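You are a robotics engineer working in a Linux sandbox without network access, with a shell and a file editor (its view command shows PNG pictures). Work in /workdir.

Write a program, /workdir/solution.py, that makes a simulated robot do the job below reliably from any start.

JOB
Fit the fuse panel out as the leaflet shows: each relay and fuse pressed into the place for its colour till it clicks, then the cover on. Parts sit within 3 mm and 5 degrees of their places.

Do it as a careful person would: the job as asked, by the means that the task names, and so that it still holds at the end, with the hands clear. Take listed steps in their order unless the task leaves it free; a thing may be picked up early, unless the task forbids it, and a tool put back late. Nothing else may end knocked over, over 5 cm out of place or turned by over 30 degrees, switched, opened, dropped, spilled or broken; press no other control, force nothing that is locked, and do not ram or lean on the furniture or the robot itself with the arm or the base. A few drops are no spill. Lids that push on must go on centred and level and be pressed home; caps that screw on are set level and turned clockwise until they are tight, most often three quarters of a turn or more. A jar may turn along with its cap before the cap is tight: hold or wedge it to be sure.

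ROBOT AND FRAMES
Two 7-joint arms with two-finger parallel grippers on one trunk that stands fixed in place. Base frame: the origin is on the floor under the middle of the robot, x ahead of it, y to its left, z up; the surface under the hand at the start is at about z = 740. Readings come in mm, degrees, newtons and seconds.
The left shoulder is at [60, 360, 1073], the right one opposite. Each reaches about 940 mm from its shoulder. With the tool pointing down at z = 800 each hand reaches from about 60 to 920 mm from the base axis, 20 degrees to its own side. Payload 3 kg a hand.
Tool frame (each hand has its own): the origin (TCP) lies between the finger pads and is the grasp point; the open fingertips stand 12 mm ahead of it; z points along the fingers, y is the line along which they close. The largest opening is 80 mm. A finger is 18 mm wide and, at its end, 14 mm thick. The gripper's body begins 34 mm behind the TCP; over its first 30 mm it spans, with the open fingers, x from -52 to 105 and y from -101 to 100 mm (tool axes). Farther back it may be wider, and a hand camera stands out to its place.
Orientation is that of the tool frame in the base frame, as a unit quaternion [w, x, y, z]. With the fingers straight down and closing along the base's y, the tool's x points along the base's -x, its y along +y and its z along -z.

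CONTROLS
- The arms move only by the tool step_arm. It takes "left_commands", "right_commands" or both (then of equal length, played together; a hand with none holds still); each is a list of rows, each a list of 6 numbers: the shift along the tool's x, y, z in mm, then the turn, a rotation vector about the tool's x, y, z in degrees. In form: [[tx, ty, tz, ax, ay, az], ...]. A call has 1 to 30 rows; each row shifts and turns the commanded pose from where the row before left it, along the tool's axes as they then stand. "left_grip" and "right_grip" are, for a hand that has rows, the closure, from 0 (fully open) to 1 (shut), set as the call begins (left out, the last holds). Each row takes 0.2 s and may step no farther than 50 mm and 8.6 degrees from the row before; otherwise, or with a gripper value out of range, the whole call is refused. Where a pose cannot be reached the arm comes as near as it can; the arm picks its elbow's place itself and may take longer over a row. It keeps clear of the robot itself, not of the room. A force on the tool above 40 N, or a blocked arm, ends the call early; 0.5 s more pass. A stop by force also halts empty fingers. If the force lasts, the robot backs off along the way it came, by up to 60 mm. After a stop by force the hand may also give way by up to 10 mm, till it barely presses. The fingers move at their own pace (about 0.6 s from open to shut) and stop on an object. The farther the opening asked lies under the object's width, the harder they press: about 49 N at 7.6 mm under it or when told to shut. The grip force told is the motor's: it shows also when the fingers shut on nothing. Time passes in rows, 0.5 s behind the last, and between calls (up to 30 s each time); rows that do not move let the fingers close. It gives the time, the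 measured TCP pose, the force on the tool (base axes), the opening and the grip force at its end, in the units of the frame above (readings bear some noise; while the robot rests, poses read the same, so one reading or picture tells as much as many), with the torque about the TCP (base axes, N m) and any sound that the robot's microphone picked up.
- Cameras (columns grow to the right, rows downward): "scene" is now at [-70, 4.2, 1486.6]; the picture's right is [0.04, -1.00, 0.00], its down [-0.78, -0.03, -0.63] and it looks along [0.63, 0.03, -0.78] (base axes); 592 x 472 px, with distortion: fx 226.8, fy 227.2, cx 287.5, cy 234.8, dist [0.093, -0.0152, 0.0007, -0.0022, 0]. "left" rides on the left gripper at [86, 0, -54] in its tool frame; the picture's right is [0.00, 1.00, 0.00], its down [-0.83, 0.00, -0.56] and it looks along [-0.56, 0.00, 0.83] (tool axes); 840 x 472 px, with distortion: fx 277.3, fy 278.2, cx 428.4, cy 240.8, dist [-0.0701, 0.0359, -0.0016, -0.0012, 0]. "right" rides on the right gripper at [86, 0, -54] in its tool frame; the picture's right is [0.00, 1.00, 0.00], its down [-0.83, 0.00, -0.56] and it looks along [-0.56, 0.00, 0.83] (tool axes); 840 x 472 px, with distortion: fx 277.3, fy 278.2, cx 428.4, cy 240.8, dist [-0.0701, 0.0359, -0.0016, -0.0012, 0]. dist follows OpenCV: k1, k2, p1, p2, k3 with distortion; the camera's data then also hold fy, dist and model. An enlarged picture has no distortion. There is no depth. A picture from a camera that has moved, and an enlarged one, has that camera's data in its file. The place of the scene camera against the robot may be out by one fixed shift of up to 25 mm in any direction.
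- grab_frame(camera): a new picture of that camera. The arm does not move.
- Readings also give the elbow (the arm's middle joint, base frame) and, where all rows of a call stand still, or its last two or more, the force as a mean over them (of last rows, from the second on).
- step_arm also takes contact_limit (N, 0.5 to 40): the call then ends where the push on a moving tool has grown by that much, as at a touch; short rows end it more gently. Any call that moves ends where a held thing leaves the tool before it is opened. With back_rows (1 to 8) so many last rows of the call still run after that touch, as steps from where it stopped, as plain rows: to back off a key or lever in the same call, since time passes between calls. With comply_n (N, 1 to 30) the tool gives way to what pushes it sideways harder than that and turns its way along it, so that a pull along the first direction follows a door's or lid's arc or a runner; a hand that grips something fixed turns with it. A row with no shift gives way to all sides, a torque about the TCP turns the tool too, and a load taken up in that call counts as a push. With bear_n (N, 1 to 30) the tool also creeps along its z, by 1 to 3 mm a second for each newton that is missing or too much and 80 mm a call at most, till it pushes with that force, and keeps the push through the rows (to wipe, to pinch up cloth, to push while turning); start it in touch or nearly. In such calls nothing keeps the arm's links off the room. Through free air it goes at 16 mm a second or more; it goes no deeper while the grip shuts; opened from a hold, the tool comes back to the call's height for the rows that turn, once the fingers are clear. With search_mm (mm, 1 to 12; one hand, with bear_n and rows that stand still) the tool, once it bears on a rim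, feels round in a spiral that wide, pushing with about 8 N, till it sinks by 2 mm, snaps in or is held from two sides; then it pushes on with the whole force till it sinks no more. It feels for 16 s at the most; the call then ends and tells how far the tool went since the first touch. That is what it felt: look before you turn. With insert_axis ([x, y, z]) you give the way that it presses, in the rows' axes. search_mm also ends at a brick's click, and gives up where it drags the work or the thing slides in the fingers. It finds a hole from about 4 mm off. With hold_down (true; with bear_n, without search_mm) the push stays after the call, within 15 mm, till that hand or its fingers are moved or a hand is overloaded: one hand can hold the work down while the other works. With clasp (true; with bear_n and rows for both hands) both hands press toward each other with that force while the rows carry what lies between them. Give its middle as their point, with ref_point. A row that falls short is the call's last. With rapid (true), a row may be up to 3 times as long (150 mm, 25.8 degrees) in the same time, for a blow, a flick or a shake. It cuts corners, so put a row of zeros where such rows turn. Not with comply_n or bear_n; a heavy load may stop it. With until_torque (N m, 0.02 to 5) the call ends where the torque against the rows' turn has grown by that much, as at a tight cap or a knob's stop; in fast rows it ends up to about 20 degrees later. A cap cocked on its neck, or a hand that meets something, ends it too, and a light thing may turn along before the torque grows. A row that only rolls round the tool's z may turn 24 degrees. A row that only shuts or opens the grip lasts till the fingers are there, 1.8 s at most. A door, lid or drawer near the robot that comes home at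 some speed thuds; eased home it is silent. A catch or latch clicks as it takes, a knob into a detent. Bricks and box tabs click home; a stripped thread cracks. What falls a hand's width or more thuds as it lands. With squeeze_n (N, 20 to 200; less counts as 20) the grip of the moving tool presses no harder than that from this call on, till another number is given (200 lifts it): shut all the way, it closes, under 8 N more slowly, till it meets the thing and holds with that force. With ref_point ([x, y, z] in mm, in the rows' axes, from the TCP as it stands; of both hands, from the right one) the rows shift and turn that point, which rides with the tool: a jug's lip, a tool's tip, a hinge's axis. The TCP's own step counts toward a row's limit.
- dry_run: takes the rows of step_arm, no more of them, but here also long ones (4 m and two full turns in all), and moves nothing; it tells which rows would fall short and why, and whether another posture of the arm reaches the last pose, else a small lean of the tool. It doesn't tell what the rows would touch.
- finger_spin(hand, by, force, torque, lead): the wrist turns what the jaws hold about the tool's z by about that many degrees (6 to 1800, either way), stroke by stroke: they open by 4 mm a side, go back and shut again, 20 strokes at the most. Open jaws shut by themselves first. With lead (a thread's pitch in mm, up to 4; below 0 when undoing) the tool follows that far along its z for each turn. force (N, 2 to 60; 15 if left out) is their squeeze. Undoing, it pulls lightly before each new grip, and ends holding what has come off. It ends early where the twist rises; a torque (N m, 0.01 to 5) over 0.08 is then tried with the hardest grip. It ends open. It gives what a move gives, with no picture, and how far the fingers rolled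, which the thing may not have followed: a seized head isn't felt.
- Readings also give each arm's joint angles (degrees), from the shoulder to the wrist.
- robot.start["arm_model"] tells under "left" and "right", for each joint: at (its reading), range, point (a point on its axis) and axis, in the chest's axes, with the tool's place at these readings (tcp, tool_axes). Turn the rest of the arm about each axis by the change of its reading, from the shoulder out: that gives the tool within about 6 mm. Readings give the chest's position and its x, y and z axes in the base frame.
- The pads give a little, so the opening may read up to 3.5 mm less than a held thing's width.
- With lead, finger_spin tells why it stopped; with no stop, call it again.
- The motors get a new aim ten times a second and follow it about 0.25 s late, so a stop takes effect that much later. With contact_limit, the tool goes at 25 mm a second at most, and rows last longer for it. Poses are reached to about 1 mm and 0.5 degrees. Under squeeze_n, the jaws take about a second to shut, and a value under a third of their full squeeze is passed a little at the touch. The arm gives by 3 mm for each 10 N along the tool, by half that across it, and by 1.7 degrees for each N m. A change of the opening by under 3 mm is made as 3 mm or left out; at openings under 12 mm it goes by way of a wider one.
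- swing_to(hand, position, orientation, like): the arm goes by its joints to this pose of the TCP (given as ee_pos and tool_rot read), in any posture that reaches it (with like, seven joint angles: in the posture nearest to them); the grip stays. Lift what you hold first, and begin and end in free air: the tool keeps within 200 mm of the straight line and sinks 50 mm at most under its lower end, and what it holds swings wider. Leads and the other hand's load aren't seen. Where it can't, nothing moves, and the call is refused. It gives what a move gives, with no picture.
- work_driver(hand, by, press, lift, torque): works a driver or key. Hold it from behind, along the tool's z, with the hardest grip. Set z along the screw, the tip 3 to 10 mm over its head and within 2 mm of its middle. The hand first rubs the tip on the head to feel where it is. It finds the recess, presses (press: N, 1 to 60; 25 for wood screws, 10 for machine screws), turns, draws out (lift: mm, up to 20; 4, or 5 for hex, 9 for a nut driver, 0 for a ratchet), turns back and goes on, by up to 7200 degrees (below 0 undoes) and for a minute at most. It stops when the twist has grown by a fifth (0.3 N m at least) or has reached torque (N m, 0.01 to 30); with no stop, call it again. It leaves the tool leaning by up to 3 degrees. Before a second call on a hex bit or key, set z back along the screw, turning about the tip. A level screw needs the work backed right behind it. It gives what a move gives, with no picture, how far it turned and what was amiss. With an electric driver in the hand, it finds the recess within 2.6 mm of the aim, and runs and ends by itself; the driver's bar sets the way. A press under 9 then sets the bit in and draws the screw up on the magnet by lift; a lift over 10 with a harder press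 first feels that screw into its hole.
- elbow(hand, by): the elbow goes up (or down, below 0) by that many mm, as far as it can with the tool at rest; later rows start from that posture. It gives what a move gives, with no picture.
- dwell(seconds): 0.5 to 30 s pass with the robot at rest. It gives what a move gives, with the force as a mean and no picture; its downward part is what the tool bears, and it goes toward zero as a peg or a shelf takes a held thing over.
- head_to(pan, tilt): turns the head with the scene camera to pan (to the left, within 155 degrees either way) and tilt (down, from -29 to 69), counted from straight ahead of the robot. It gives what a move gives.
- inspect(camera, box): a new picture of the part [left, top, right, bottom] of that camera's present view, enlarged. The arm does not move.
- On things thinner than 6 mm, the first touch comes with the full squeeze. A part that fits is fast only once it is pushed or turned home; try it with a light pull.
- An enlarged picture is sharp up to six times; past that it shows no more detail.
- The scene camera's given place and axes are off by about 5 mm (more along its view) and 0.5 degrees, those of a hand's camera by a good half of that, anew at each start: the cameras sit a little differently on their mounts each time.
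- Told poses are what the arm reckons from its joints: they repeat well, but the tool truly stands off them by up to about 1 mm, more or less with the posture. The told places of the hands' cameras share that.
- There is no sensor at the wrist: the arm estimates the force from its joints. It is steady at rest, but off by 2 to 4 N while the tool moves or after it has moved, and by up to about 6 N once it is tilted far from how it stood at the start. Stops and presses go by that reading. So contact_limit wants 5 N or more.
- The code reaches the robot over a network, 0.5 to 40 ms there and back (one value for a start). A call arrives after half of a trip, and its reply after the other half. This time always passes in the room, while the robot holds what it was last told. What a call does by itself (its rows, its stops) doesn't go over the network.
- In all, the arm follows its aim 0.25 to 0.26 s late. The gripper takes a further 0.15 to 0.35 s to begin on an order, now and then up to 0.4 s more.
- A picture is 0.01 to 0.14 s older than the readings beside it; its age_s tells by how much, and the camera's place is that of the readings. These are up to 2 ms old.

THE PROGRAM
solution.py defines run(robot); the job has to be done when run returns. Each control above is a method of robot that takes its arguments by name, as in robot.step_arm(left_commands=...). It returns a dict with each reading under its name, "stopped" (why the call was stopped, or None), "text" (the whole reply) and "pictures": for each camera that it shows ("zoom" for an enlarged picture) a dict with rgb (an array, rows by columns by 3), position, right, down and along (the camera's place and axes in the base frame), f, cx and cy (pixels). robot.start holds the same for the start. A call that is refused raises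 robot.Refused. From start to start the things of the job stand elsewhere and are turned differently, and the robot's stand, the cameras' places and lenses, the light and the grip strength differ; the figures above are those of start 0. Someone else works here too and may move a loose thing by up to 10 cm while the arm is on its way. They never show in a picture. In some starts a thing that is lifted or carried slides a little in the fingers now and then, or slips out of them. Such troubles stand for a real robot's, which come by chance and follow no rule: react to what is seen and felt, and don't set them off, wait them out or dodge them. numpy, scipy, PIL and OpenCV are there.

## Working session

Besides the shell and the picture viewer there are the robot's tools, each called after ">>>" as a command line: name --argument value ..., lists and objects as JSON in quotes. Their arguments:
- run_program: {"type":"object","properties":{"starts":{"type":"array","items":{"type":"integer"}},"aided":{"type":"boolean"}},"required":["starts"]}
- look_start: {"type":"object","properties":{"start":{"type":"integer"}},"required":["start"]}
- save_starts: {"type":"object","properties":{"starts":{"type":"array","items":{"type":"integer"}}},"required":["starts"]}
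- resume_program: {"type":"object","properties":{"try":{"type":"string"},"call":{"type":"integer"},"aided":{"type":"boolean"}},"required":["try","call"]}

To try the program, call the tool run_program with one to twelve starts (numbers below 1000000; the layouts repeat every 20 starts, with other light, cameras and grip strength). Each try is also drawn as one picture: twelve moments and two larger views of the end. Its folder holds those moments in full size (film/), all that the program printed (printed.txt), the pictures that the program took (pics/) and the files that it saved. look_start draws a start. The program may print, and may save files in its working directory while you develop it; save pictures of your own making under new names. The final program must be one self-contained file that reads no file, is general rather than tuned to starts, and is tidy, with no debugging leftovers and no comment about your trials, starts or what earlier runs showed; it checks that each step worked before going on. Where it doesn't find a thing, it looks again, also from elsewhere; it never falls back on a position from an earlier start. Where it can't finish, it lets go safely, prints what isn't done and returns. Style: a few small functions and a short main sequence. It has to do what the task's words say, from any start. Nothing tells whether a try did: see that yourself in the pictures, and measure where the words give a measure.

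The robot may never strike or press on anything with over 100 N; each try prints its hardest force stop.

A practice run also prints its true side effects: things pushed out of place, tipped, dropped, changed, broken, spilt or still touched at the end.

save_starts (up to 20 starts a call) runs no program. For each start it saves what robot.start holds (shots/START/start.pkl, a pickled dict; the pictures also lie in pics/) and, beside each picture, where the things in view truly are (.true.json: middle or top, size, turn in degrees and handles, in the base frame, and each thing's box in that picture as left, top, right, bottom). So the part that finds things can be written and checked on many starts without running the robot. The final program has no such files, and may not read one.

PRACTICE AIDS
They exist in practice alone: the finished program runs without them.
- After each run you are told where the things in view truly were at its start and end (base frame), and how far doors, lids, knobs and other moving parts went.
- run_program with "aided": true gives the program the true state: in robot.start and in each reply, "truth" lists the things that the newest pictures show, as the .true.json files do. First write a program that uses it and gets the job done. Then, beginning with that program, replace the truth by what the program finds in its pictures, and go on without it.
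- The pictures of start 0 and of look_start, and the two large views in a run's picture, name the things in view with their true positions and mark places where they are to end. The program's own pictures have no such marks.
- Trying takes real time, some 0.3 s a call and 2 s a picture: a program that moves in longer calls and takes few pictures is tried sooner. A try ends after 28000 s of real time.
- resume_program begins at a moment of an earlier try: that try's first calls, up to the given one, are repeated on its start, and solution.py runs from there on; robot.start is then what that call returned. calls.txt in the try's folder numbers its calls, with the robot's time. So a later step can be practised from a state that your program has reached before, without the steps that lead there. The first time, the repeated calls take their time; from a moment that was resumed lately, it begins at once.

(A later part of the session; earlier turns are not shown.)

```bash
cd /workdir; python3 -c "
import json,pickle
for i in range(20):
    th={}
    for c in ['scene','left','right']:
        for t in json.load(open(f'shots/{i}/pics/000_{c}.true.json'))['things']:
            th[(t['name'],tuple(t['centre']))]=t
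    s=pickle.load(open(f'shots/{i}/start.pkl','rb'))
    print('---',i, s['left_ee_pos'], s['left_tool_rot'], s['right_ee_pos'], s['right_tool_rot'], s['chest position'], s['head pan, tilt'], [round(p['f']) for p in s['pictures'].values()])
    for t in th.values(): print('  ',t['name'],t['centre'],t['size'],t['yaw'],t['tilt'],t['foot_top_z'], {k:v for k,v in t.items() if k not in ('name','centre','size','yaw','tilt','foot_top_z','box')} or '')
"
```

```text
--- 0 [579.6, 148.9, 1089.9] [0.0, 0.001, 1.0, 0.0] [520.6, -344.9, 1014.6] [0.001, 0.0, 1.0, 0.001] [0.0, -0.2, 1073.1] [2.5, 51.0] [227, 277, 277]
   fuse panel cover [759.0, -443.0, 768.0] [221.0, 117.0, 57.0] 110.0 0 [740.0, 797.0] 
   green blade fuse [605.0, 437.0, 744.0] [9.0, 29.0, 34.0] 82.0 90 [740.0, 749.0] 
   red blade fuse [690.0, 359.0, 744.0] [9.0, 29.0, 34.0] 98.0 90 [740.0, 749.0] 
   yellow blade fuse [717.0, 124.0, 744.0] [9.0, 29.0, 34.0] -47.0 90 [740.0, 749.0] 
   blue blade fuse [415.0, 58.0, 744.0] [9.0, 29.0, 34.0] 68.0 90 [740.0, 749.0] 
   yellow blade fuse [652.0, 212.0, 744.0] [9.0, 29.0, 34.0] -32.0 90 [740.0, 749.0] 
   orange blade fuse [373.0, 132.0, 744.0] [9.0, 29.0, 34.0] 0.0 90 [740.0, 749.0] 
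   green blade fuse [655.0, 123.0, 744.0] [9.0, 29.0, 34.0] -20.0 90 [740.0, 749.0] 
   white plug-in relay [626.0, -230.0, 751.0] [22.0, 28.0, 36.0] -137.0 90 [740.0, 762.0] 
   purple plug-in relay [722.0, -223.0, 751.0] [22.0, 28.0, 36.0] 46.0 90 [740.0, 762.0] 
   purple plug-in relay [734.0, -35.0, 751.0] [22.0, 28.0, 36.0] -8.0 90 [740.0, 762.0] 
   teal plug-in relay [461.0, -69.0, 751.0] [22.0, 28.0, 36.0] -120.0 90 [740.0, 762.0] 
   relay strip [535.0, -335.0, 749.0] [194.0, 52.0, 19.0] -90.0 0 [740.0, 759.0] 
   fuse strip [565.0, 255.0, 749.0] [236.0, 52.0, 19.0] -90.0 0 [740.0, 759.0] 
   leaflet [889.0, -38.0, 873.0] [420.0, 193.0, 265.0] -90.0 0 [740.0, 1005.0] 
--- 1 [499.6, 140.8, 1027.1] [0.0, 0.0, 1.0, 0.0] [576.5, -303.3, 1074.7] [0.002, 0.0, 1.0, 0.0] [0.0, 0.1, 1073.1] [-4.0, 50.3] [223, 277, 277]
   fuse panel cover [687.0, -440.0, 768.0] [221.0, 117.0, 57.0] -108.0 0 [740.0, 797.0] 
   green blade fuse [702.0, 305.0, 744.0] [9.0, 29.0, 34.0] -39.0 90 [740.0, 749.0] 
   red blade fuse [437.0, 169.0, 744.0] [9.0, 29.0, 34.0] -51.0 90 [740.0, 749.0] 
   yellow blade fuse [686.0, 143.0, 744.0] [9.0, 29.0, 34.0] -8.0 90 [740.0, 749.0] 
   blue blade fuse [407.0, 231.0, 744.0] [9.0, 29.0, 34.0] -11.0 90 [740.0, 749.0] 
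   yellow blade fuse [420.0, 40.0, 744.0] [9.0, 29.0, 34.0] 86.0 90 [740.0, 749.0] 
   orange blade fuse [362.0, 332.0, 744.0] [9.0, 29.0, 34.0] -176.0 90 [740.0, 749.0] 
   green blade fuse [724.0, 236.0, 744.0] [9.0, 29.0, 34.0] 140.0 90 [740.0, 749.0] 
   white plug-in relay [694.0, -174.0, 751.0] [22.0, 28.0, 36.0] 139.0 90 [740.0, 762.0] 
   purple plug-in relay [444.0, -407.0, 751.0] [22.0, 28.0, 36.0] -148.0 90 [740.0, 762.0] 
   purple plug-in relay [736.0, -36.0, 751.0] [22.0, 28.0, 36.0] 143.0 90 [740.0, 762.0] 
   teal plug-in relay [458.0, -214.0, 751.0] [22.0, 28.0, 36.0] 48.0 90 [740.0, 762.0] 
   fuse strip [565.0, 305.0, 749.0] [236.0, 52.0, 19.0] -90.0 0 [740.0, 759.0] 
   relay strip [495.0, -270.0, 749.0] [194.0, 52.0, 19.0] -109.0 0 [740.0, 759.0] 
--- 2 [492.4, 190.4, 1049.7] [0.0, 0.0, 1.0, 0.0] [533.8, -346.6, 1006.5] [0.0, 0.0, 1.0, 0.0] [-0.1, 0.1, 1073.0] [-4.0, 44.9] [222, 277, 277]
   fuse panel cover [914.0, -299.0, 768.0] [221.0, 117.0, 57.0] 26.0 0 [740.0, 797.0] 
   green blade fuse [787.0, -159.0, 744.0] [9.0, 29.0, 34.0] 57.0 90 [740.0, 749.0] 
   red blade fuse [768.0, 164.0, 744.0] [9.0, 29.0, 34.0] -138.0 90 [740.0, 749.0] 
   yellow blade fuse [552.0, 48.0, 744.0] [9.0, 29.0, 34.0] -112.0 90 [740.0, 749.0] 
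   blue blade fuse [796.0, 35.0, 744.0] [9.0, 29.0, 34.0] 152.0 90 [740.0, 749.0] 
   yellow blade fuse [746.0, 354.0, 744.0] [9.0, 29.0, 34.0] -127.0 90 [740.0, 749.0] 
   orange blade fuse [585.0, 158.0, 744.0] [9.0, 29.0, 34.0] -121.0 90 [740.0, 749.0] 
   green blade fuse [744.0, 274.0, 744.0] [9.0, 29.0, 34.0] -104.0 90 [740.0, 749.0] 
   white plug-in relay [538.0, -377.0, 751.0] [22.0, 28.0, 36.0] -153.0 90 [740.0, 762.0] 
   purple plug-in relay [475.0, -200.0, 751.0] [22.0, 28.0, 36.0] -51.0 90 [740.0, 762.0] 
   purple plug-in relay [794.0, -458.0, 751.0] [22.0, 28.0, 36.0] 53.0 90 [740.0, 762.0] 
   teal plug-in relay [517.0, -69.0, 751.0] [22.0, 28.0, 36.0] 59.0 90 [740.0, 762.0] 
   relay strip [635.0, -335.0, 749.0] [194.0, 52.0, 19.0] -90.0 0 [740.0, 759.0] 
   fuse strip [665.0, 255.0, 749.0] [236.0, 52.0, 19.0] -90.0 0 [740.0, 759.0] 
--- 3 [508.1, 163.7, 1050.4] [0.0, 0.0, 1.0, 0.0] [528.8, -335.8, 1068.4] [0.0, 0.0, 1.0, 0.0] [-0.1, 0.1, 1072.9] [-2.3, 48.9] [250, 277, 277]
   fuse panel cover [758.0, -380.0, 768.0] [221.0, 117.0, 57.0] 23.0 0 [740.0, 797.0] 
   green blade fuse [798.0, 190.0, 744.0] [9.0, 29.0, 34.0] -57.0 90 [740.0, 749.0] 
   red blade fuse [740.0, 380.0, 744.0] [9.0, 29.0, 34.0] 114.0 90 [740.0, 749.0] 
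   yellow blade fuse [731.0, 216.0, 744.0] [9.0, 29.0, 34.0] -106.0 90 [740.0, 749.0] 
   blue blade fuse [629.0, 493.0, 744.0] [9.0, 29.0, 34.0] -96.0 90 [740.0, 749.0] 
   yellow blade fuse [427.0, 308.0, 744.0] [9.0, 29.0, 34.0] 57.0 90 [740.0, 749.0] 
   orange blade fuse [753.0, 30.0, 744.0] [9.0, 29.0, 34.0] -160.0 90 [740.0, 749.0] 
   green blade fuse [589.0, 133.0, 748.0] [9.0, 29.0, 34.0] 90.0 103 [740.0, 757.0] 
   white plug-in relay [427.0, -414.0, 751.0] [22.0, 28.0, 36.0] 23.0 90 [740.0, 762.0] 
   purple plug-in relay [721.0, -156.0, 751.0] [22.0, 28.0, 36.0] 10.0 90 [740.0, 762.0] 
   purple plug-in relay [797.0, -228.0, 751.0] [22.0, 28.0, 36.0] -158.0 90 [740.0, 762.0] 
   teal plug-in relay [468.0, -303.0, 751.0] [22.0, 28.0, 36.0] 3.0 90 [740.0, 762.0] 
   relay strip [585.0, -285.0, 749.0] [194.0, 52.0, 19.0] -90.0 0 [740.0, 759.0] 
   fuse strip [615.0, 305.0, 749.0] [236.0, 52.0, 19.0] -90.0 0 [740.0, 759.0] 
--- 4 [551.1, 204.7, 993.1] [0.0, 0.001, 1.0, 0.0] [647.4, -225.1, 1058.6] [0.001, 0.0, 1.0, 0.0] [0.1, 0.1, 1073.2] [1.6, 48.0] [276, 277, 277]
   fuse panel cover [753.0, -242.0, 768.0] [221.0, 117.0, 57.0] 92.0 0 [740.0, 797.0] 
   green blade fuse [795.0, 211.0, 744.0] [9.0, 29.0, 34.0] -59.0 90 [740.0, 749.0] 
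   red blade fuse [745.0, 288.0, 744.0] [9.0, 29.0, 34.0] -160.0 90 [740.0, 749.0] 
   yellow blade fuse [529.0, 476.0, 744.0] [9.0, 29.0, 34.0] 97.0 90 [740.0, 749.0] 
   blue blade fuse [684.0, 296.0, 744.0] [9.0, 29.0, 34.0] -43.0 90 [740.0, 749.0] 
   yellow blade fuse [756.0, 85.0, 744.0] [9.0, 29.0, 34.0] -81.0 90 [740.0, 749.0] 
   orange blade fuse [743.0, 386.0, 744.0] [9.0, 29.0, 34.0] 79.0 90 [740.0, 749.0] 
   green blade fuse [429.0, 224.0, 744.0] [9.0, 29.0, 34.0] 100.0 90 [740.0, 749.0] 
   white plug-in relay [481.0, -83.0, 751.0] [22.0, 28.0, 36.0] 5.0 90 [740.0, 762.0] 
   purple plug-in relay [762.0, -422.0, 751.0] [22.0, 28.0, 36.0] 78.0 90 [740.0, 762.0] 
   purple plug-in relay [475.0, -175.0, 751.0] [22.0, 28.0, 36.0] 110.0 90 [740.0, 762.0] 
   teal plug-in relay [579.0, -442.0, 751.0] [22.0, 28.0, 36.0] 167.0 90 [740.0, 762.0] 
   fuse strip [615.0, 305.0, 749.0] [236.0, 52.0, 19.0] -90.0 0 [740.0, 759.0] 
   relay strip [585.0, -285.0, 749.0] [194.0, 52.0, 19.0] -90.0 0 [740.0, 759.0] 
   leaflet [938.0, 28.0, 873.0] [420.0, 193.0, 265.0] -89.0 0 [740.0, 1005.0] 
--- 5 [517.1, 216.1, 996.9] [0.0, 0.0, 1.0, 0.0] [551.7, -267.5, 998.9] [0.0, 0.0, 1.0, 0.0] [-0.1, 0.0, 1073.0] [5.2, 46.4] [242, 277, 277]
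   fuse panel cover [865.0, -293.0, 768.0] [221.0, 117.0, 57.0] 2.0 0 [740.0, 797.0] 
   green blade fuse [651.0, 140.0, 748.0] [9.0, 29.0, 34.0] 83.0 90 [740.0, 757.0] 
   red blade fuse [886.0, 297.0, 744.0] [9.0, 29.0, 34.0] 68.0 90 [740.0, 749.0] 
   yellow blade fuse [723.0, 301.0, 744.0] [9.0, 29.0, 34.0] 85.0 90 [740.0, 749.0] 
   blue blade fuse [774.0, 128.0, 744.0] [9.0, 29.0, 34.0] -111.0 90 [740.0, 749.0] 
   yellow blade fuse [493.0, 138.0, 744.0] [9.0, 29.0, 34.0] 51.0 90 [740.0, 749.0] 
   orange blade fuse [732.0, 236.0, 744.0] [9.0, 29.0, 34.0] -140.0 90 [740.0, 749.0] 
   green blade fuse [581.0, 384.0, 744.0] [9.0, 29.0, 34.0] -22.0 90 [740.0, 749.0] 
   white plug-in relay [549.0, -182.0, 751.0] [22.0, 28.0, 36.0] -9.0 90 [740.0, 762.0] 
   purple plug-in relay [716.0, -312.0, 751.0] [22.0, 28.0, 36.0] 115.0 90 [740.0, 762.0] 
   purple plug-in relay [800.0, 12.0, 751.0] [22.0, 28.0, 36.0] 69.0 90 [740.0, 762.0] 
   teal plug-in relay [504.0, -8.0, 751.0] [22.0, 28.0, 36.0] -140.0 90 [740.0, 762.0] 
   relay strip [635.0, -285.0, 749.0] [194.0, 52.0, 19.0] -90.0 0 [740.0, 759.0] 
   fuse strip [665.0, 305.0, 749.0] [236.0, 52.0, 19.0] -90.0 0 [740.0, 759.0] 
--- 6 [546.6, 216.7, 1043.2] [0.001, 0.002, 1.0, 0.0] [551.7, -205.4, 1093.5] [0.0, 0.0, 1.0, 0.0] [0.1, -0.1, 1073.1] [1.3, 46.1] [253, 277, 277]
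   fuse panel cover [754.0, -289.0, 768.0] [221.0, 117.0, 57.0] -88.0 0 [740.0, 797.0] 
   green blade fuse [503.0, 77.0, 744.0] [9.0, 29.0, 34.0] 110.0 90 [740.0, 749.0] 
   red blade fuse [779.0, 99.0, 744.0] [9.0, 29.0, 34.0] -37.0 90 [740.0, 749.0] 
   yellow blade fuse [491.0, 256.0, 744.0] [9.0, 29.0, 34.0] -110.0 90 [740.0, 749.0] 
   blue blade fuse [608.0, 437.0, 744.0] [9.0, 29.0, 34.0] -56.0 90 [740.0, 749.0] 
   yellow blade fuse [718.0, 237.0, 744.0] [9.0, 29.0, 34.0] 164.0 90 [740.0, 749.0] 
   orange blade fuse [560.0, 227.0, 744.0] [9.0, 29.0, 34.0] -37.0 90 [740.0, 749.0] 
   green blade fuse [799.0, 316.0, 744.0] [9.0, 29.0, 34.0] 7.0 90 [740.0, 749.0] 
   white plug-in relay [664.0, -138.0, 754.0] [22.0, 28.0, 36.0] -90.0 100 [740.0, 769.0] 
   purple plug-in relay [558.0, -342.0, 751.0] [22.0, 28.0, 36.0] -109.0 90 [740.0, 762.0] 
   purple plug-in relay [804.0, -4.0, 751.0] [22.0, 28.0, 36.0] 17.0 90 [740.0, 762.0] 
   teal plug-in relay [618.0, -454.0, 751.0] [22.0, 28.0, 36.0] 94.0 90 [740.0, 762.0] 
   fuse strip [665.0, 305.0, 749.0] [236.0, 52.0, 19.0] -90.0 0 [740.0, 759.0] 
   relay strip [635.0, -285.0, 749.0] [194.0, 52.0, 19.0] -90.0 0 [740.0, 759.0] 
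--- 7 [610.2, 174.6, 1065.7] [-0.001, 0.0, 1.0, 0.0] [575.3, -306.0, 1001.8] [0.0, 0.0, 1.0, 0.0] [-0.0, 0.0, 1072.9] [-3.1, 48.5] [266, 277, 277]
   fuse panel cover [780.0, -350.0, 768.0] [221.0, 117.0, 57.0] 62.0 0 [740.0, 797.0] 
   green blade fuse [757.0, 309.0, 744.0] [9.0, 29.0, 34.0] 40.0 90 [740.0, 749.0] 
   red blade fuse [478.0, 332.0, 744.0] [9.0, 29.0, 34.0] 77.0 90 [740.0, 749.0] 
   yellow blade fuse [540.0, 166.0, 744.0] [9.0, 29.0, 34.0] -55.0 90 [740.0, 749.0] 
   blue blade fuse [505.0, 26.0, 744.0] [9.0, 29.0, 34.0] 135.0 90 [740.0, 749.0] 
   yellow blade fuse [618.0, 84.0, 748.0] [9.0, 29.0, 34.0] 84.0 90 [744.0, 753.0] 
   orange blade fuse [703.0, 238.0, 744.0] [9.0, 29.0, 34.0] 161.0 90 [740.0, 749.0] 
   green blade fuse [762.0, 90.0, 744.0] [9.0, 29.0, 34.0] 131.0 90 [740.0, 749.0] 
   white plug-in relay [488.0, -31.0, 751.0] [22.0, 28.0, 36.0] -82.0 90 [740.0, 762.0] 
   purple plug-in relay [606.0, -514.0, 751.0] [22.0, 28.0, 36.0] 36.0 90 [740.0, 762.0] 
   purple plug-in relay [432.0, -211.0, 751.0] [22.0, 28.0, 36.0] -105.0 90 [740.0, 762.0] 
   teal plug-in relay [443.0, -142.0, 751.0] [22.0, 28.0, 36.0] -177.0 90 [740.0, 762.0] 
   relay strip [585.0, -335.0, 749.0] [194.0, 52.0, 19.0] -90.0 0 [740.0, 759.0] 
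   fuse strip [615.0, 255.0, 749.0] [236.0, 52.0, 19.0] -90.0 0 [740.0, 759.0] 
   leaflet [908.0, 65.0, 873.0] [420.0, 193.0, 265.0] -91.0 0 [740.0, 1005.0] 
--- 8 [557.8, 283.8, 1008.1] [0.0, 0.0, 1.0, 0.0] [468.3, -211.9, 995.9] [0.002, -0.001, 1.0, 0.0] [0.1, -0.1, 1073.1] [3.1, 49.4] [221, 277, 277]
   fuse panel cover [758.0, -266.0, 768.0] [221.0, 117.0, 57.0] -108.0 0 [740.0, 797.0] 
   green blade fuse [529.0, 437.0, 744.0] [9.0, 29.0, 34.0] 62.0 90 [740.0, 749.0] 
   red blade fuse [714.0, 249.0, 744.0] [9.0, 29.0, 34.0] 32.0 90 [740.0, 749.0] 
   yellow blade fuse [697.0, 349.0, 744.0] [9.0, 29.0, 34.0] 180.0 90 [740.0, 749.0] 
   blue blade fuse [751.0, 164.0, 744.0] [9.0, 29.0, 34.0] -135.0 90 [740.0, 749.0] 
   yellow blade fuse [527.0, 161.0, 744.0] [9.0, 29.0, 34.0] 72.0 90 [740.0, 749.0] 
   orange blade fuse [433.0, 244.0, 744.0] [9.0, 29.0, 34.0] 161.0 90 [740.0, 749.0] 
   green blade fuse [459.0, 445.0, 744.0] [9.0, 29.0, 34.0] 38.0 90 [740.0, 749.0] 
   white plug-in relay [474.0, -46.0, 751.0] [22.0, 28.0, 36.0] 98.0 90 [740.0, 762.0] 
   purple plug-in relay [466.0, -252.0, 751.0] [22.0, 28.0, 36.0] -88.0 90 [740.0, 762.0] 
   purple plug-in relay [736.0, 89.0, 751.0] [22.0, 28.0, 36.0] 98.0 90 [740.0, 762.0] 
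   teal plug-in relay [465.0, 118.0, 751.0] [22.0, 28.0, 36.0] -84.0 90 [740.0, 762.0] 
   relay strip [585.0, -185.0, 749.0] [194.0, 52.0, 19.0] -90.0 0 [740.0, 759.0] 
   fuse strip [578.0, 376.0, 749.0] [236.0, 52.0, 19.0] -92.0 0 [740.0, 759.0] 
   leaflet [896.0, 109.0, 873.0] [420.0, 193.0, 265.0] -89.0 0 [740.0, 1005.0] 
--- 9 [512.4, 162.1, 1054.3] [0.0, 0.001, 1.0, 0.0] [544.4, -262.0, 992.6] [0.001, 0.0, 1.0, 0.0] [0.0, -0.1, 1073.0] [-0.3, 48.4] [242, 277, 277]
   fuse panel cover [790.0, -266.0, 768.0] [221.0, 117.0, 57.0] -28.0 0 [740.0, 797.0] 
   green blade fuse [721.0, 217.0, 744.0] [9.0, 29.0, 34.0] 68.0 90 [740.0, 749.0] 
   red blade fuse [527.0, 57.0, 744.0] [9.0, 29.0, 34.0] -19.0 90 [740.0, 749.0] 
   yellow blade fuse [671.0, 315.0, 744.0] [9.0, 29.0, 34.0] -175.0 90 [740.0, 749.0] 
   blue blade fuse [548.0, 216.0, 744.0] [9.0, 29.0, 34.0] 25.0 90 [740.0, 749.0] 
   yellow blade fuse [722.0, 63.0, 744.0] [9.0, 29.0, 34.0] -166.0 90 [740.0, 749.0] 
   orange blade fuse [408.0, 117.0, 744.0] [9.0, 29.0, 34.0] 1.0 90 [740.0, 749.0] 
   green blade fuse [667.0, 538.0, 744.0] [9.0, 29.0, 34.0] 54.0 90 [740.0, 749.0] 
   white plug-in relay [677.0, -77.0, 757.0] [22.0, 28.0, 36.0] -23.0 111 [740.0, 773.0] 
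   purple plug-in relay [396.0, -283.0, 751.0] [22.0, 28.0, 36.0] 148.0 90 [740.0, 762.0] 
   purple plug-in relay [656.0, -446.0, 751.0] [22.0, 28.0, 36.0] -106.0 90 [740.0, 762.0] 
   teal plug-in relay [524.0, -13.0, 751.0] [22.0, 28.0, 36.0] 95.0 90 [740.0, 762.0] 
   relay strip [585.0, -235.0, 749.0] [194.0, 52.0, 19.0] -90.0 0 [740.0, 759.0] 
   fuse strip [615.0, 355.0, 749.0] [236.0, 52.0, 19.0] -90.0 0 [740.0, 759.0] 
--- 10 [486.5, 235.5, 1058.3] [0.0, 0.0, 1.0, 0.0] [615.3, -144.5, 1027.1] [0.0, 0.0, 1.0, 0.0] [0.2, 0.0, 1073.1] [4.7, 51.9] [249, 277, 277]
   fuse panel cover [728.0, -285.0, 768.0] [221.0, 117.0, 57.0] -42.0 0 [740.0, 797.0] 
   green blade fuse [399.0, 116.0, 744.0] [9.0, 29.0, 34.0] -42.0 90 [740.0, 749.0] 
   red blade fuse [704.0, 166.0, 744.0] [9.0, 29.0, 34.0] 127.0 90 [740.0, 749.0] 
   yellow blade fuse [389.0, 249.0, 744.0] [9.0, 29.0, 34.0] 139.0 90 [740.0, 749.0] 
   blue blade fuse [713.0, 329.0, 744.0] [9.0, 29.0, 34.0] -77.0 90 [740.0, 749.0] 
   yellow blade fuse [554.0, 217.0, 744.0] [9.0, 29.0, 34.0] -70.0 90 [740.0, 749.0] 
   orange blade fuse [411.0, 384.0, 744.0] [9.0, 29.0, 34.0] 28.0 90 [740.0, 749.0] 
   green blade fuse [634.0, 228.0, 744.0] [9.0, 29.0, 34.0] 111.0 90 [740.0, 749.0] 
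   white plug-in relay [436.0, -303.0, 751.0] [22.0, 28.0, 36.0] -147.0 90 [740.0, 762.0] 
   purple plug-in relay [374.0, -72.0, 751.0] [22.0, 28.0, 36.0] -139.0 90 [740.0, 762.0] 
   purple plug-in relay [712.0, -14.0, 751.0] [22.0, 28.0, 36.0] -138.0 90 [740.0, 762.0] 
   teal plug-in relay [447.0, 14.0, 751.0] [22.0, 28.0, 36.0] 83.0 90 [740.0, 762.0] 
   relay strip [535.0, -235.0, 749.0] [194.0, 52.0, 19.0] -90.0 0 [740.0, 759.0] 
   fuse strip [565.0, 355.0, 749.0] [236.0, 52.0, 19.0] -90.0 0 [740.0, 759.0] 
   leaflet [863.0, 80.0, 873.0] [420.0, 193.0, 265.0] -90.0 0 [740.0, 1005.0] 
--- 11 [533.6, 226.9, 1050.2] [0.0, 0.0, 1.0, 0.0] [504.0, -246.8, 1044.4] [0.0, 0.0, 1.0, 0.0] [-0.0, -0.1, 1073.0] [-6.6, 52.2] [298, 277, 277]
   fuse panel cover [664.0, -377.0, 768.0] [221.0, 117.0, 57.0] -91.0 0 [740.0, 797.0] 
   green blade fuse [616.0, 128.0, 744.0] [9.0, 29.0, 34.0] -174.0 90 [740.0, 749.0] 
   red blade fuse [689.0, 137.0, 744.0] [9.0, 29.0, 34.0] 106.0 90 [740.0, 749.0] 
   yellow blade fuse [425.0, 78.0, 744.0] [9.0, 29.0, 34.0] -88.0 90 [740.0, 749.0] 
   blue blade fuse [337.0, 142.0, 744.0] [9.0, 29.0, 34.0] -143.0 90 [740.0, 749.0] 
   yellow blade fuse [375.0, -16.0, 744.0] [9.0, 29.0, 34.0] -79.0 90 [740.0, 749.0] 
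   orange blade fuse [690.0, 287.0, 744.0] [9.0, 29.0, 34.0] -152.0 90 [740.0, 749.0] 
   green blade fuse [687.0, 229.0, 744.0] [9.0, 29.0, 34.0] -160.0 90 [740.0, 749.0] 
   white plug-in relay [446.0, 4.0, 751.0] [22.0, 28.0, 36.0] 4.0 90 [740.0, 762.0] 
   purple plug-in relay [450.0, -144.0, 751.0] [22.0, 28.0, 36.0] 180.0 90 [740.0, 762.0] 
   purple plug-in relay [541.0, -192.0, 754.0] [22.0, 28.0, 36.0] -72.0 101 [740.0, 768.0] 
   teal plug-in relay [696.0, -104.0, 751.0] [22.0, 28.0, 36.0] -16.0 90 [740.0, 762.0] 
   fuse strip [565.0, 255.0, 749.0] [236.0, 52.0, 19.0] -90.0 0 [740.0, 759.0] 
   relay strip [535.0, -335.0, 749.0] [194.0, 52.0, 19.0] -90.0 0 [740.0, 759.0] 
--- 12 [668.1, 122.9, 1015.2] [0.0, 0.002, 1.0, 0.0] [484.4, -263.3, 1022.3] [0.0, 0.0, 1.0, 0.0] [0.0, 0.1, 1073.0] [-1.2, 48.3] [252, 277, 277]
   fuse panel cover [739.0, -351.0, 768.0] [221.0, 117.0, 57.0] -89.0 0 [740.0, 797.0] 
   green blade fuse [693.0, 373.0, 744.0] [9.0, 29.0, 34.0] -171.0 90 [740.0, 749.0] 
   red blade fuse [711.0, 211.0, 744.0] [9.0, 29.0, 34.0] -86.0 90 [740.0, 749.0] 
   yellow blade fuse [423.0, 103.0, 744.0] [9.0, 29.0, 34.0] -172.0 90 [740.0, 749.0] 
   blue blade fuse [464.0, 47.0, 744.0] [9.0, 29.0, 34.0] 81.0 90 [740.0, 749.0] 
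   yellow blade fuse [511.0, 367.0, 744.0] [9.0, 29.0, 34.0] -43.0 90 [740.0, 749.0] 
   orange blade fuse [428.0, 182.0, 744.0] [9.0, 29.0, 34.0] 91.0 90 [740.0, 749.0] 
   green blade fuse [674.0, 95.0, 744.0] [9.0, 29.0, 34.0] 143.0 90 [740.0, 749.0] 
   white plug-in relay [714.0, -103.0, 751.0] [22.0, 28.0, 36.0] -89.0 90 [740.0, 762.0] 
   purple plug-in relay [385.0, -333.0, 751.0] [22.0, 28.0, 36.0] 56.0 90 [740.0, 762.0] 
   purple plug-in relay [425.0, -84.0, 751.0] [22.0, 28.0, 36.0] 48.0 90 [740.0, 762.0] 
   teal plug-in relay [735.0, -205.0, 751.0] [22.0, 28.0, 36.0] -175.0 90 [740.0, 762.0] 
   relay strip [535.0, -335.0, 749.0] [194.0, 52.0, 19.0] -90.0 0 [740.0, 759.0] 
   fuse strip [554.0, 249.0, 749.0] [236.0, 52.0, 19.0] -90.0 0 [740.0, 759.0] 
   leaflet [894.0, -3.0, 873.0] [420.0, 193.0, 265.0] -91.0 0 [740.0, 1005.0] 
--- 13 [480.3, 66.5, 1011.0] [0.0, 0.0, 1.0, 0.0] [512.0, -332.9, 1067.8] [-0.001, 0.0, 1.0, 0.0] [0.0, 0.0, 1072.8] [-1.9, 48.0] [269, 277, 277]
   fuse panel cover [777.0, -424.0, 768.0] [221.0, 117.0, 57.0] 12.0 0 [740.0, 797.0] 
   green blade fuse [790.0, -23.0, 744.0] [9.0, 29.0, 34.0] 143.0 90 [740.0, 749.0] 
   red blade fuse [444.0, 125.0, 744.0] [9.0, 29.0, 34.0] -114.0 90 [740.0, 749.0] 
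   yellow blade fuse [490.0, 209.0, 744.0] [9.0, 29.0, 34.0] -36.0 90 [740.0, 749.0] 
   blue blade fuse [673.0, 455.0, 744.0] [9.0, 29.0, 34.0] 77.0 90 [740.0, 749.0] 
   yellow blade fuse [641.0, 83.0, 748.0] [9.0, 29.0, 34.0] 81.0 90 [744.0, 753.0] 
   orange blade fuse [743.0, -108.0, 744.0] [9.0, 29.0, 34.0] -24.0 90 [740.0, 749.0] 
   green blade fuse [718.0, 294.0, 744.0] [9.0, 29.0, 34.0] 141.0 90 [740.0, 749.0] 
   white plug-in relay [800.0, -177.0, 751.0] [22.0, 28.0, 36.0] -49.0 90 [740.0, 762.0] 
   purple plug-in relay [426.0, -444.0, 751.0] [22.0, 28.0, 36.0] -5.0 90 [740.0, 762.0] 
   purple plug-in relay [447.0, -215.0, 751.0] [22.0, 28.0, 36.0] 86.0 90 [740.0, 762.0] 
   teal plug-in relay [759.0, -255.0, 751.0] [22.0, 28.0, 36.0] 103.0 90 [740.0, 762.0] 
   relay strip [585.0, -335.0, 749.0] [194.0, 52.0, 19.0] -90.0 0 [740.0, 759.0] 
   fuse strip [615.0, 255.0, 749.0] [236.0, 52.0, 19.0] -90.0 0 [740.0, 759.0] 
--- 14 [517.5, 151.6, 1023.4] [0.0, 0.001, 1.0, 0.001] [574.7, -368.2, 1020.3] [0.0, 0.001, 1.0, 0.0] [-0.1, -0.1, 1072.9] [10.3, 50.6] [228, 277, 277]
   fuse panel cover [714.0, -238.0, 768.0] [221.0, 117.0, 57.0] 95.0 0 [740.0, 797.0] 
   green blade fuse [691.0, 241.0, 744.0] [9.0, 29.0, 34.0] -22.0 90 [740.0, 749.0] 
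   red blade fuse [491.0, 549.0, 744.0] [9.0, 29.0, 34.0] 117.0 90 [740.0, 749.0] 
   yellow blade fuse [649.0, 110.0, 744.0] [9.0, 29.0, 34.0] -94.0 90 [740.0, 749.0] 
   blue blade fuse [360.0, 209.0, 744.0] [9.0, 29.0, 34.0] 108.0 90 [740.0, 749.0] 
   yellow blade fuse [467.0, 328.0, 744.0] [9.0, 29.0, 34.0] 120.0 90 [740.0, 749.0] 
   orange blade fuse [710.0, 36.0, 744.0] [9.0, 29.0, 34.0] 107.0 90 [740.0, 749.0] 
   green blade fuse [442.0, 49.0, 744.0] [9.0, 29.0, 34.0] -88.0 90 [740.0, 749.0] 
   white plug-in relay [658.0, -35.0, 751.0] [22.0, 28.0, 36.0] 173.0 90 [740.0, 762.0] 
   purple plug-in relay [571.0, -320.0, 751.0] [22.0, 28.0, 36.0] -65.0 90 [740.0, 762.0] 
   purple plug-in relay [412.0, 140.0, 751.0] [22.0, 28.0, 36.0] 48.0 90 [740.0, 762.0] 
   teal plug-in relay [704.0, 138.0, 751.0] [22.0, 28.0, 36.0] 140.0 90 [740.0, 762.0] 
   relay strip [535.0, -185.0, 749.0] [194.0, 52.0, 19.0] -90.0 0 [740.0, 759.0] 
   fuse strip [565.0, 405.0, 749.0] [236.0, 52.0, 19.0] -90.0 0 [740.0, 759.0] 
   leaflet [856.0, 140.0, 873.0] [420.0, 193.0, 265.0] -87.0 0 [740.0, 1005.0] 
--- 15 [507.9, 186.8, 1036.1] [0.0, 0.001, 1.0, 0.0] [503.0, -194.9, 1009.1] [0.0, 0.001, 1.0, 0.0] [0.4, 0.0, 1073.1] [-3.1, 47.1] [264, 277, 277]
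   fuse panel cover [863.0, -382.0, 768.0] [221.0, 117.0, 57.0] 24.0 0 [740.0, 797.0] 
   green blade fuse [771.0, 256.0, 744.0] [9.0, 29.0, 34.0] 98.0 90 [740.0, 749.0] 
   red blade fuse [598.0, 109.0, 744.0] [9.0, 29.0, 34.0] 171.0 90 [740.0, 749.0] 
   yellow blade fuse [780.0, -50.0, 744.0] [9.0, 29.0, 34.0] 108.0 90 [740.0, 749.0] 
   blue blade fuse [527.0, 179.0, 744.0] [9.0, 29.0, 34.0] -121.0 90 [740.0, 749.0] 
   yellow blade fuse [435.0, 11.0, 744.0] [9.0, 29.0, 34.0] -105.0 90 [740.0, 749.0] 
   orange blade fuse [587.0, 418.0, 744.0] [9.0, 29.0, 34.0] 161.0 90 [740.0, 749.0] 
   green blade fuse [545.0, 281.0, 744.0] [9.0, 29.0, 34.0] -46.0 90 [740.0, 749.0] 
   white plug-in relay [494.0, -426.0, 751.0] [22.0, 28.0, 36.0] -113.0 90 [740.0, 762.0] 
   purple plug-in relay [508.0, -109.0, 751.0] [22.0, 28.0, 36.0] -153.0 90 [740.0, 762.0] 
   purple plug-in relay [581.0, -472.0, 751.0] [22.0, 28.0, 36.0] 5.0 90 [740.0, 762.0] 
   teal plug-in relay [422.0, -227.0, 751.0] [22.0, 28.0, 36.0] 22.0 90 [740.0, 762.0] 
   relay strip [635.0, -335.0, 749.0] [194.0, 52.0, 19.0] -90.0 0 [740.0, 759.0] 
   fuse strip [665.0, 255.0, 749.0] [236.0, 52.0, 19.0] -90.0 0 [740.0, 759.0] 
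--- 16 [594.8, 239.6, 1057.4] [0.0, 0.0, 1.0, 0.0] [561.7, -310.5, 1068.5] [0.0, 0.0, 1.0, 0.0] [0.1, -0.1, 1073.0] [-2.8, 55.6] [298, 277, 277]
   fuse panel cover [727.0, -343.0, 768.0] [221.0, 117.0, 57.0] -113.0 0 [740.0, 797.0] 
   green blade fuse [492.0, 16.0, 744.0] [9.0, 29.0, 34.0] 100.0 90 [740.0, 749.0] 
   red blade fuse [427.0, 97.0, 744.0] [9.0, 29.0, 34.0] 30.0 90 [740.0, 749.0] 
   yellow blade fuse [486.0, 149.0, 744.0] [9.0, 29.0, 34.0] 37.0 90 [740.0, 749.0] 
   blue blade fuse [441.0, -79.0, 744.0] [9.0, 29.0, 34.0] 116.0 90 [740.0, 749.0] 
   yellow blade fuse [617.0, 435.0, 744.0] [9.0, 29.0, 34.0] 173.0 90 [740.0, 749.0] 
   orange blade fuse [678.0, 303.0, 744.0] [9.0, 29.0, 34.0] -46.0 90 [740.0, 749.0] 
   green blade fuse [650.0, 225.0, 744.0] [9.0, 29.0, 34.0] -142.0 90 [740.0, 749.0] 
   white plug-in relay [586.0, -287.0, 751.0] [22.0, 28.0, 36.0] -178.0 90 [740.0, 762.0] 
   purple plug-in relay [457.0, -172.0, 751.0] [22.0, 28.0, 36.0] 15.0 90 [740.0, 762.0] 
   purple plug-in relay [679.0, 30.0, 751.0] [22.0, 28.0, 36.0] -179.0 90 [740.0, 762.0] 
   teal plug-in relay [416.0, -429.0, 751.0] [22.0, 28.0, 36.0] 78.0 90 [740.0, 762.0] 
   fuse strip [565.0, 255.0, 749.0] [236.0, 52.0, 19.0] -90.0 0 [740.0, 759.0] 
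   relay strip [535.0, -335.0, 749.0] [194.0, 52.0, 19.0] -90.0 0 [740.0, 759.0] 
   leaflet [840.0, 41.0, 873.0] [420.0, 193.0, 265.0] -89.0 0 [740.0, 1005.0] 
--- 17 [405.8, 61.5, 1074.0] [0.0, 0.0, 1.0, 0.0] [446.9, -305.9, 1059.4] [0.001, 0.003, 1.0, 0.002] [-0.1, -0.1, 1073.1] [-5.5, 48.2] [253, 277, 277]
   fuse panel cover [728.0, -393.0, 768.0] [221.0, 117.0, 57.0] -86.0 0 [740.0, 797.0] 
   green blade fuse [467.0, 71.0, 744.0] [9.0, 29.0, 34.0] -150.0 90 [740.0, 749.0] 
   red blade fuse [750.0, -47.0, 744.0] [9.0, 29.0, 34.0] -93.0 90 [740.0, 749.0] 
   yellow blade fuse [763.0, -112.0, 744.0] [9.0, 29.0, 34.0] 174.0 90 [740.0, 749.0] 
   blue blade fuse [477.0, -1.0, 744.0] [9.0, 29.0, 34.0] -160.0 90 [740.0, 749.0] 
   yellow blade fuse [709.0, 107.0, 744.0] [9.0, 29.0, 34.0] 85.0 90 [740.0, 749.0] 
   orange blade fuse [673.0, 381.0, 744.0] [9.0, 29.0, 34.0] 50.0 90 [740.0, 749.0] 
   green blade fuse [797.0, 200.0, 744.0] [9.0, 29.0, 34.0] -142.0 90 [740.0, 749.0] 
   white plug-in relay [631.0, -428.0, 751.0] [22.0, 28.0, 36.0] -105.0 90 [740.0, 762.0] 
   purple plug-in relay [483.0, -513.0, 751.0] [22.0, 28.0, 36.0] -107.0 90 [740.0, 762.0] 
   purple plug-in relay [754.0, -183.0, 751.0] [22.0, 28.0, 36.0] 117.0 90 [740.0, 762.0] 
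   teal plug-in relay [471.0, -78.0, 751.0] [22.0, 28.0, 36.0] -52.0 90 [740.0, 762.0] 
   relay strip [585.0, -385.0, 749.0] [194.0, 52.0, 19.0] -90.0 0 [740.0, 759.0] 
   fuse strip [615.0, 205.0, 749.0] [236.0, 52.0, 19.0] -90.0 0 [740.0, 759.0] 
--- 18 [553.4, 207.4, 1062.2] [0.0, 0.0, 1.0, 0.0] [562.0, -250.5, 1048.9] [0.0, 0.0, 1.0, 0.0] [-0.0, 0.1, 1073.0] [0.9, 44.7] [230, 277, 277]
   fuse panel cover [811.0, -332.0, 768.0] [221.0, 117.0, 57.0] -84.0 0 [740.0, 797.0] 
   green blade fuse [814.0, 336.0, 744.0] [9.0, 29.0, 34.0] 142.0 90 [740.0, 749.0] 
   red blade fuse [706.0, 443.0, 744.0] [9.0, 29.0, 34.0] 86.0 90 [740.0, 749.0] 
   yellow blade fuse [547.0, 17.0, 744.0] [9.0, 29.0, 34.0] 162.0 90 [740.0, 749.0] 
   blue blade fuse [637.0, 31.0, 744.0] [9.0, 29.0, 34.0] -14.0 90 [740.0, 749.0] 
   yellow blade fuse [735.0, 117.0, 744.0] [9.0, 29.0, 34.0] 104.0 90 [740.0, 749.0] 
   orange blade fuse [881.0, 208.0, 744.0] [9.0, 29.0, 34.0] -126.0 90 [740.0, 749.0] 
   green blade fuse [607.0, 123.0, 744.0] [9.0, 29.0, 34.0] -45.0 90 [740.0, 749.0] 
   white plug-in relay [599.0, -324.0, 751.0] [22.0, 28.0, 36.0] -74.0 90 [740.0, 762.0] 
   purple plug-in relay [597.0, -169.0, 751.0] [22.0, 28.0, 36.0] -47.0 90 [740.0, 762.0] 
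   purple plug-in relay [613.0, -387.0, 751.0] [22.0, 28.0, 36.0] 104.0 90 [740.0, 762.0] 
   teal plug-in relay [588.0, -74.0, 751.0] [22.0, 28.0, 36.0] 81.0 90 [740.0, 762.0] 
   relay strip [685.0, -335.0, 749.0] [194.0, 52.0, 19.0] -90.0 0 [740.0, 759.0] 
   fuse strip [715.0, 255.0, 749.0] [236.0, 52.0, 19.0] -90.0 0 [740.0, 759.0] 
--- 19 [592.1, 239.7, 1074.6] [0.0, 0.001, 1.0, 0.0] [665.9, -211.0, 1019.1] [0.0, 0.001, 1.0, 0.0] [-0.1, 0.0, 1072.9] [5.3, 45.8] [232, 277, 277]
   fuse panel cover [881.0, -333.0, 768.0] [221.0, 117.0, 57.0] -94.0 0 [740.0, 797.0] 
   green blade fuse [806.0, 144.0, 744.0] [9.0, 29.0, 34.0] -30.0 90 [740.0, 749.0] 
   red blade fuse [593.0, 309.0, 744.0] [9.0, 29.0, 34.0] -165.0 90 [740.0, 749.0] 
   yellow blade fuse [719.0, 323.0, 744.0] [9.0, 29.0, 34.0] -171.0 90 [740.0, 749.0] 
   blue blade fuse [798.0, 228.0, 744.0] [9.0, 29.0, 34.0] -146.0 90 [740.0, 749.0] 
   yellow blade fuse [647.0, 464.0, 744.0] [9.0, 29.0, 34.0] 28.0 90 [740.0, 749.0] 
   orange blade fuse [560.0, 154.0, 744.0] [9.0, 29.0, 34.0] -20.0 90 [740.0, 749.0] 
   green blade fuse [651.0, 381.0, 744.0] [9.0, 29.0, 34.0] 161.0 90 [740.0, 749.0] 
   white plug-in relay [591.0, 7.0, 751.0] [22.0, 28.0, 36.0] 135.0 90 [740.0, 762.0] 
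   purple plug-in relay [740.0, -143.0, 751.0] [22.0, 28.0, 36.0] -30.0 90 [740.0, 762.0] 
   purple plug-in relay [835.0, -131.0, 751.0] [22.0, 28.0, 36.0] -53.0 90 [740.0, 762.0] 
   teal plug-in relay [480.0, -88.0, 751.0] [22.0, 28.0, 36.0] -144.0 90 [740.0, 762.0] 
   relay strip [685.0, -235.0, 749.0] [194.0, 52.0, 19.0] -90.0 0 [740.0, 759.0] 
   fuse strip [766.0, 395.0, 749.0] [236.0, 52.0, 19.0] -86.0 0 [740.0, 759.0] 
```

```bash
cd /workdir; mkdir -p v; python3 -c "
import cv2,numpy as np
for g in range(2):
    ims=[cv2.resize(cv2.imread(f'shots/{i}/pics/000_scene.png')[100:330,130:460],None,fx=1.5,fy=1.5,interpolation=cv2.INTER_CUBIC) for i in range(g*10,g*10+10)]
    ims+= [ims[0]*0]*2
    cv2.imwrite(f'v/scenes{g}.png',np.vstack([np.hstack(ims[r*3:r*3+3]) for r in range(4)]))
"
```

```text
(no output)
```

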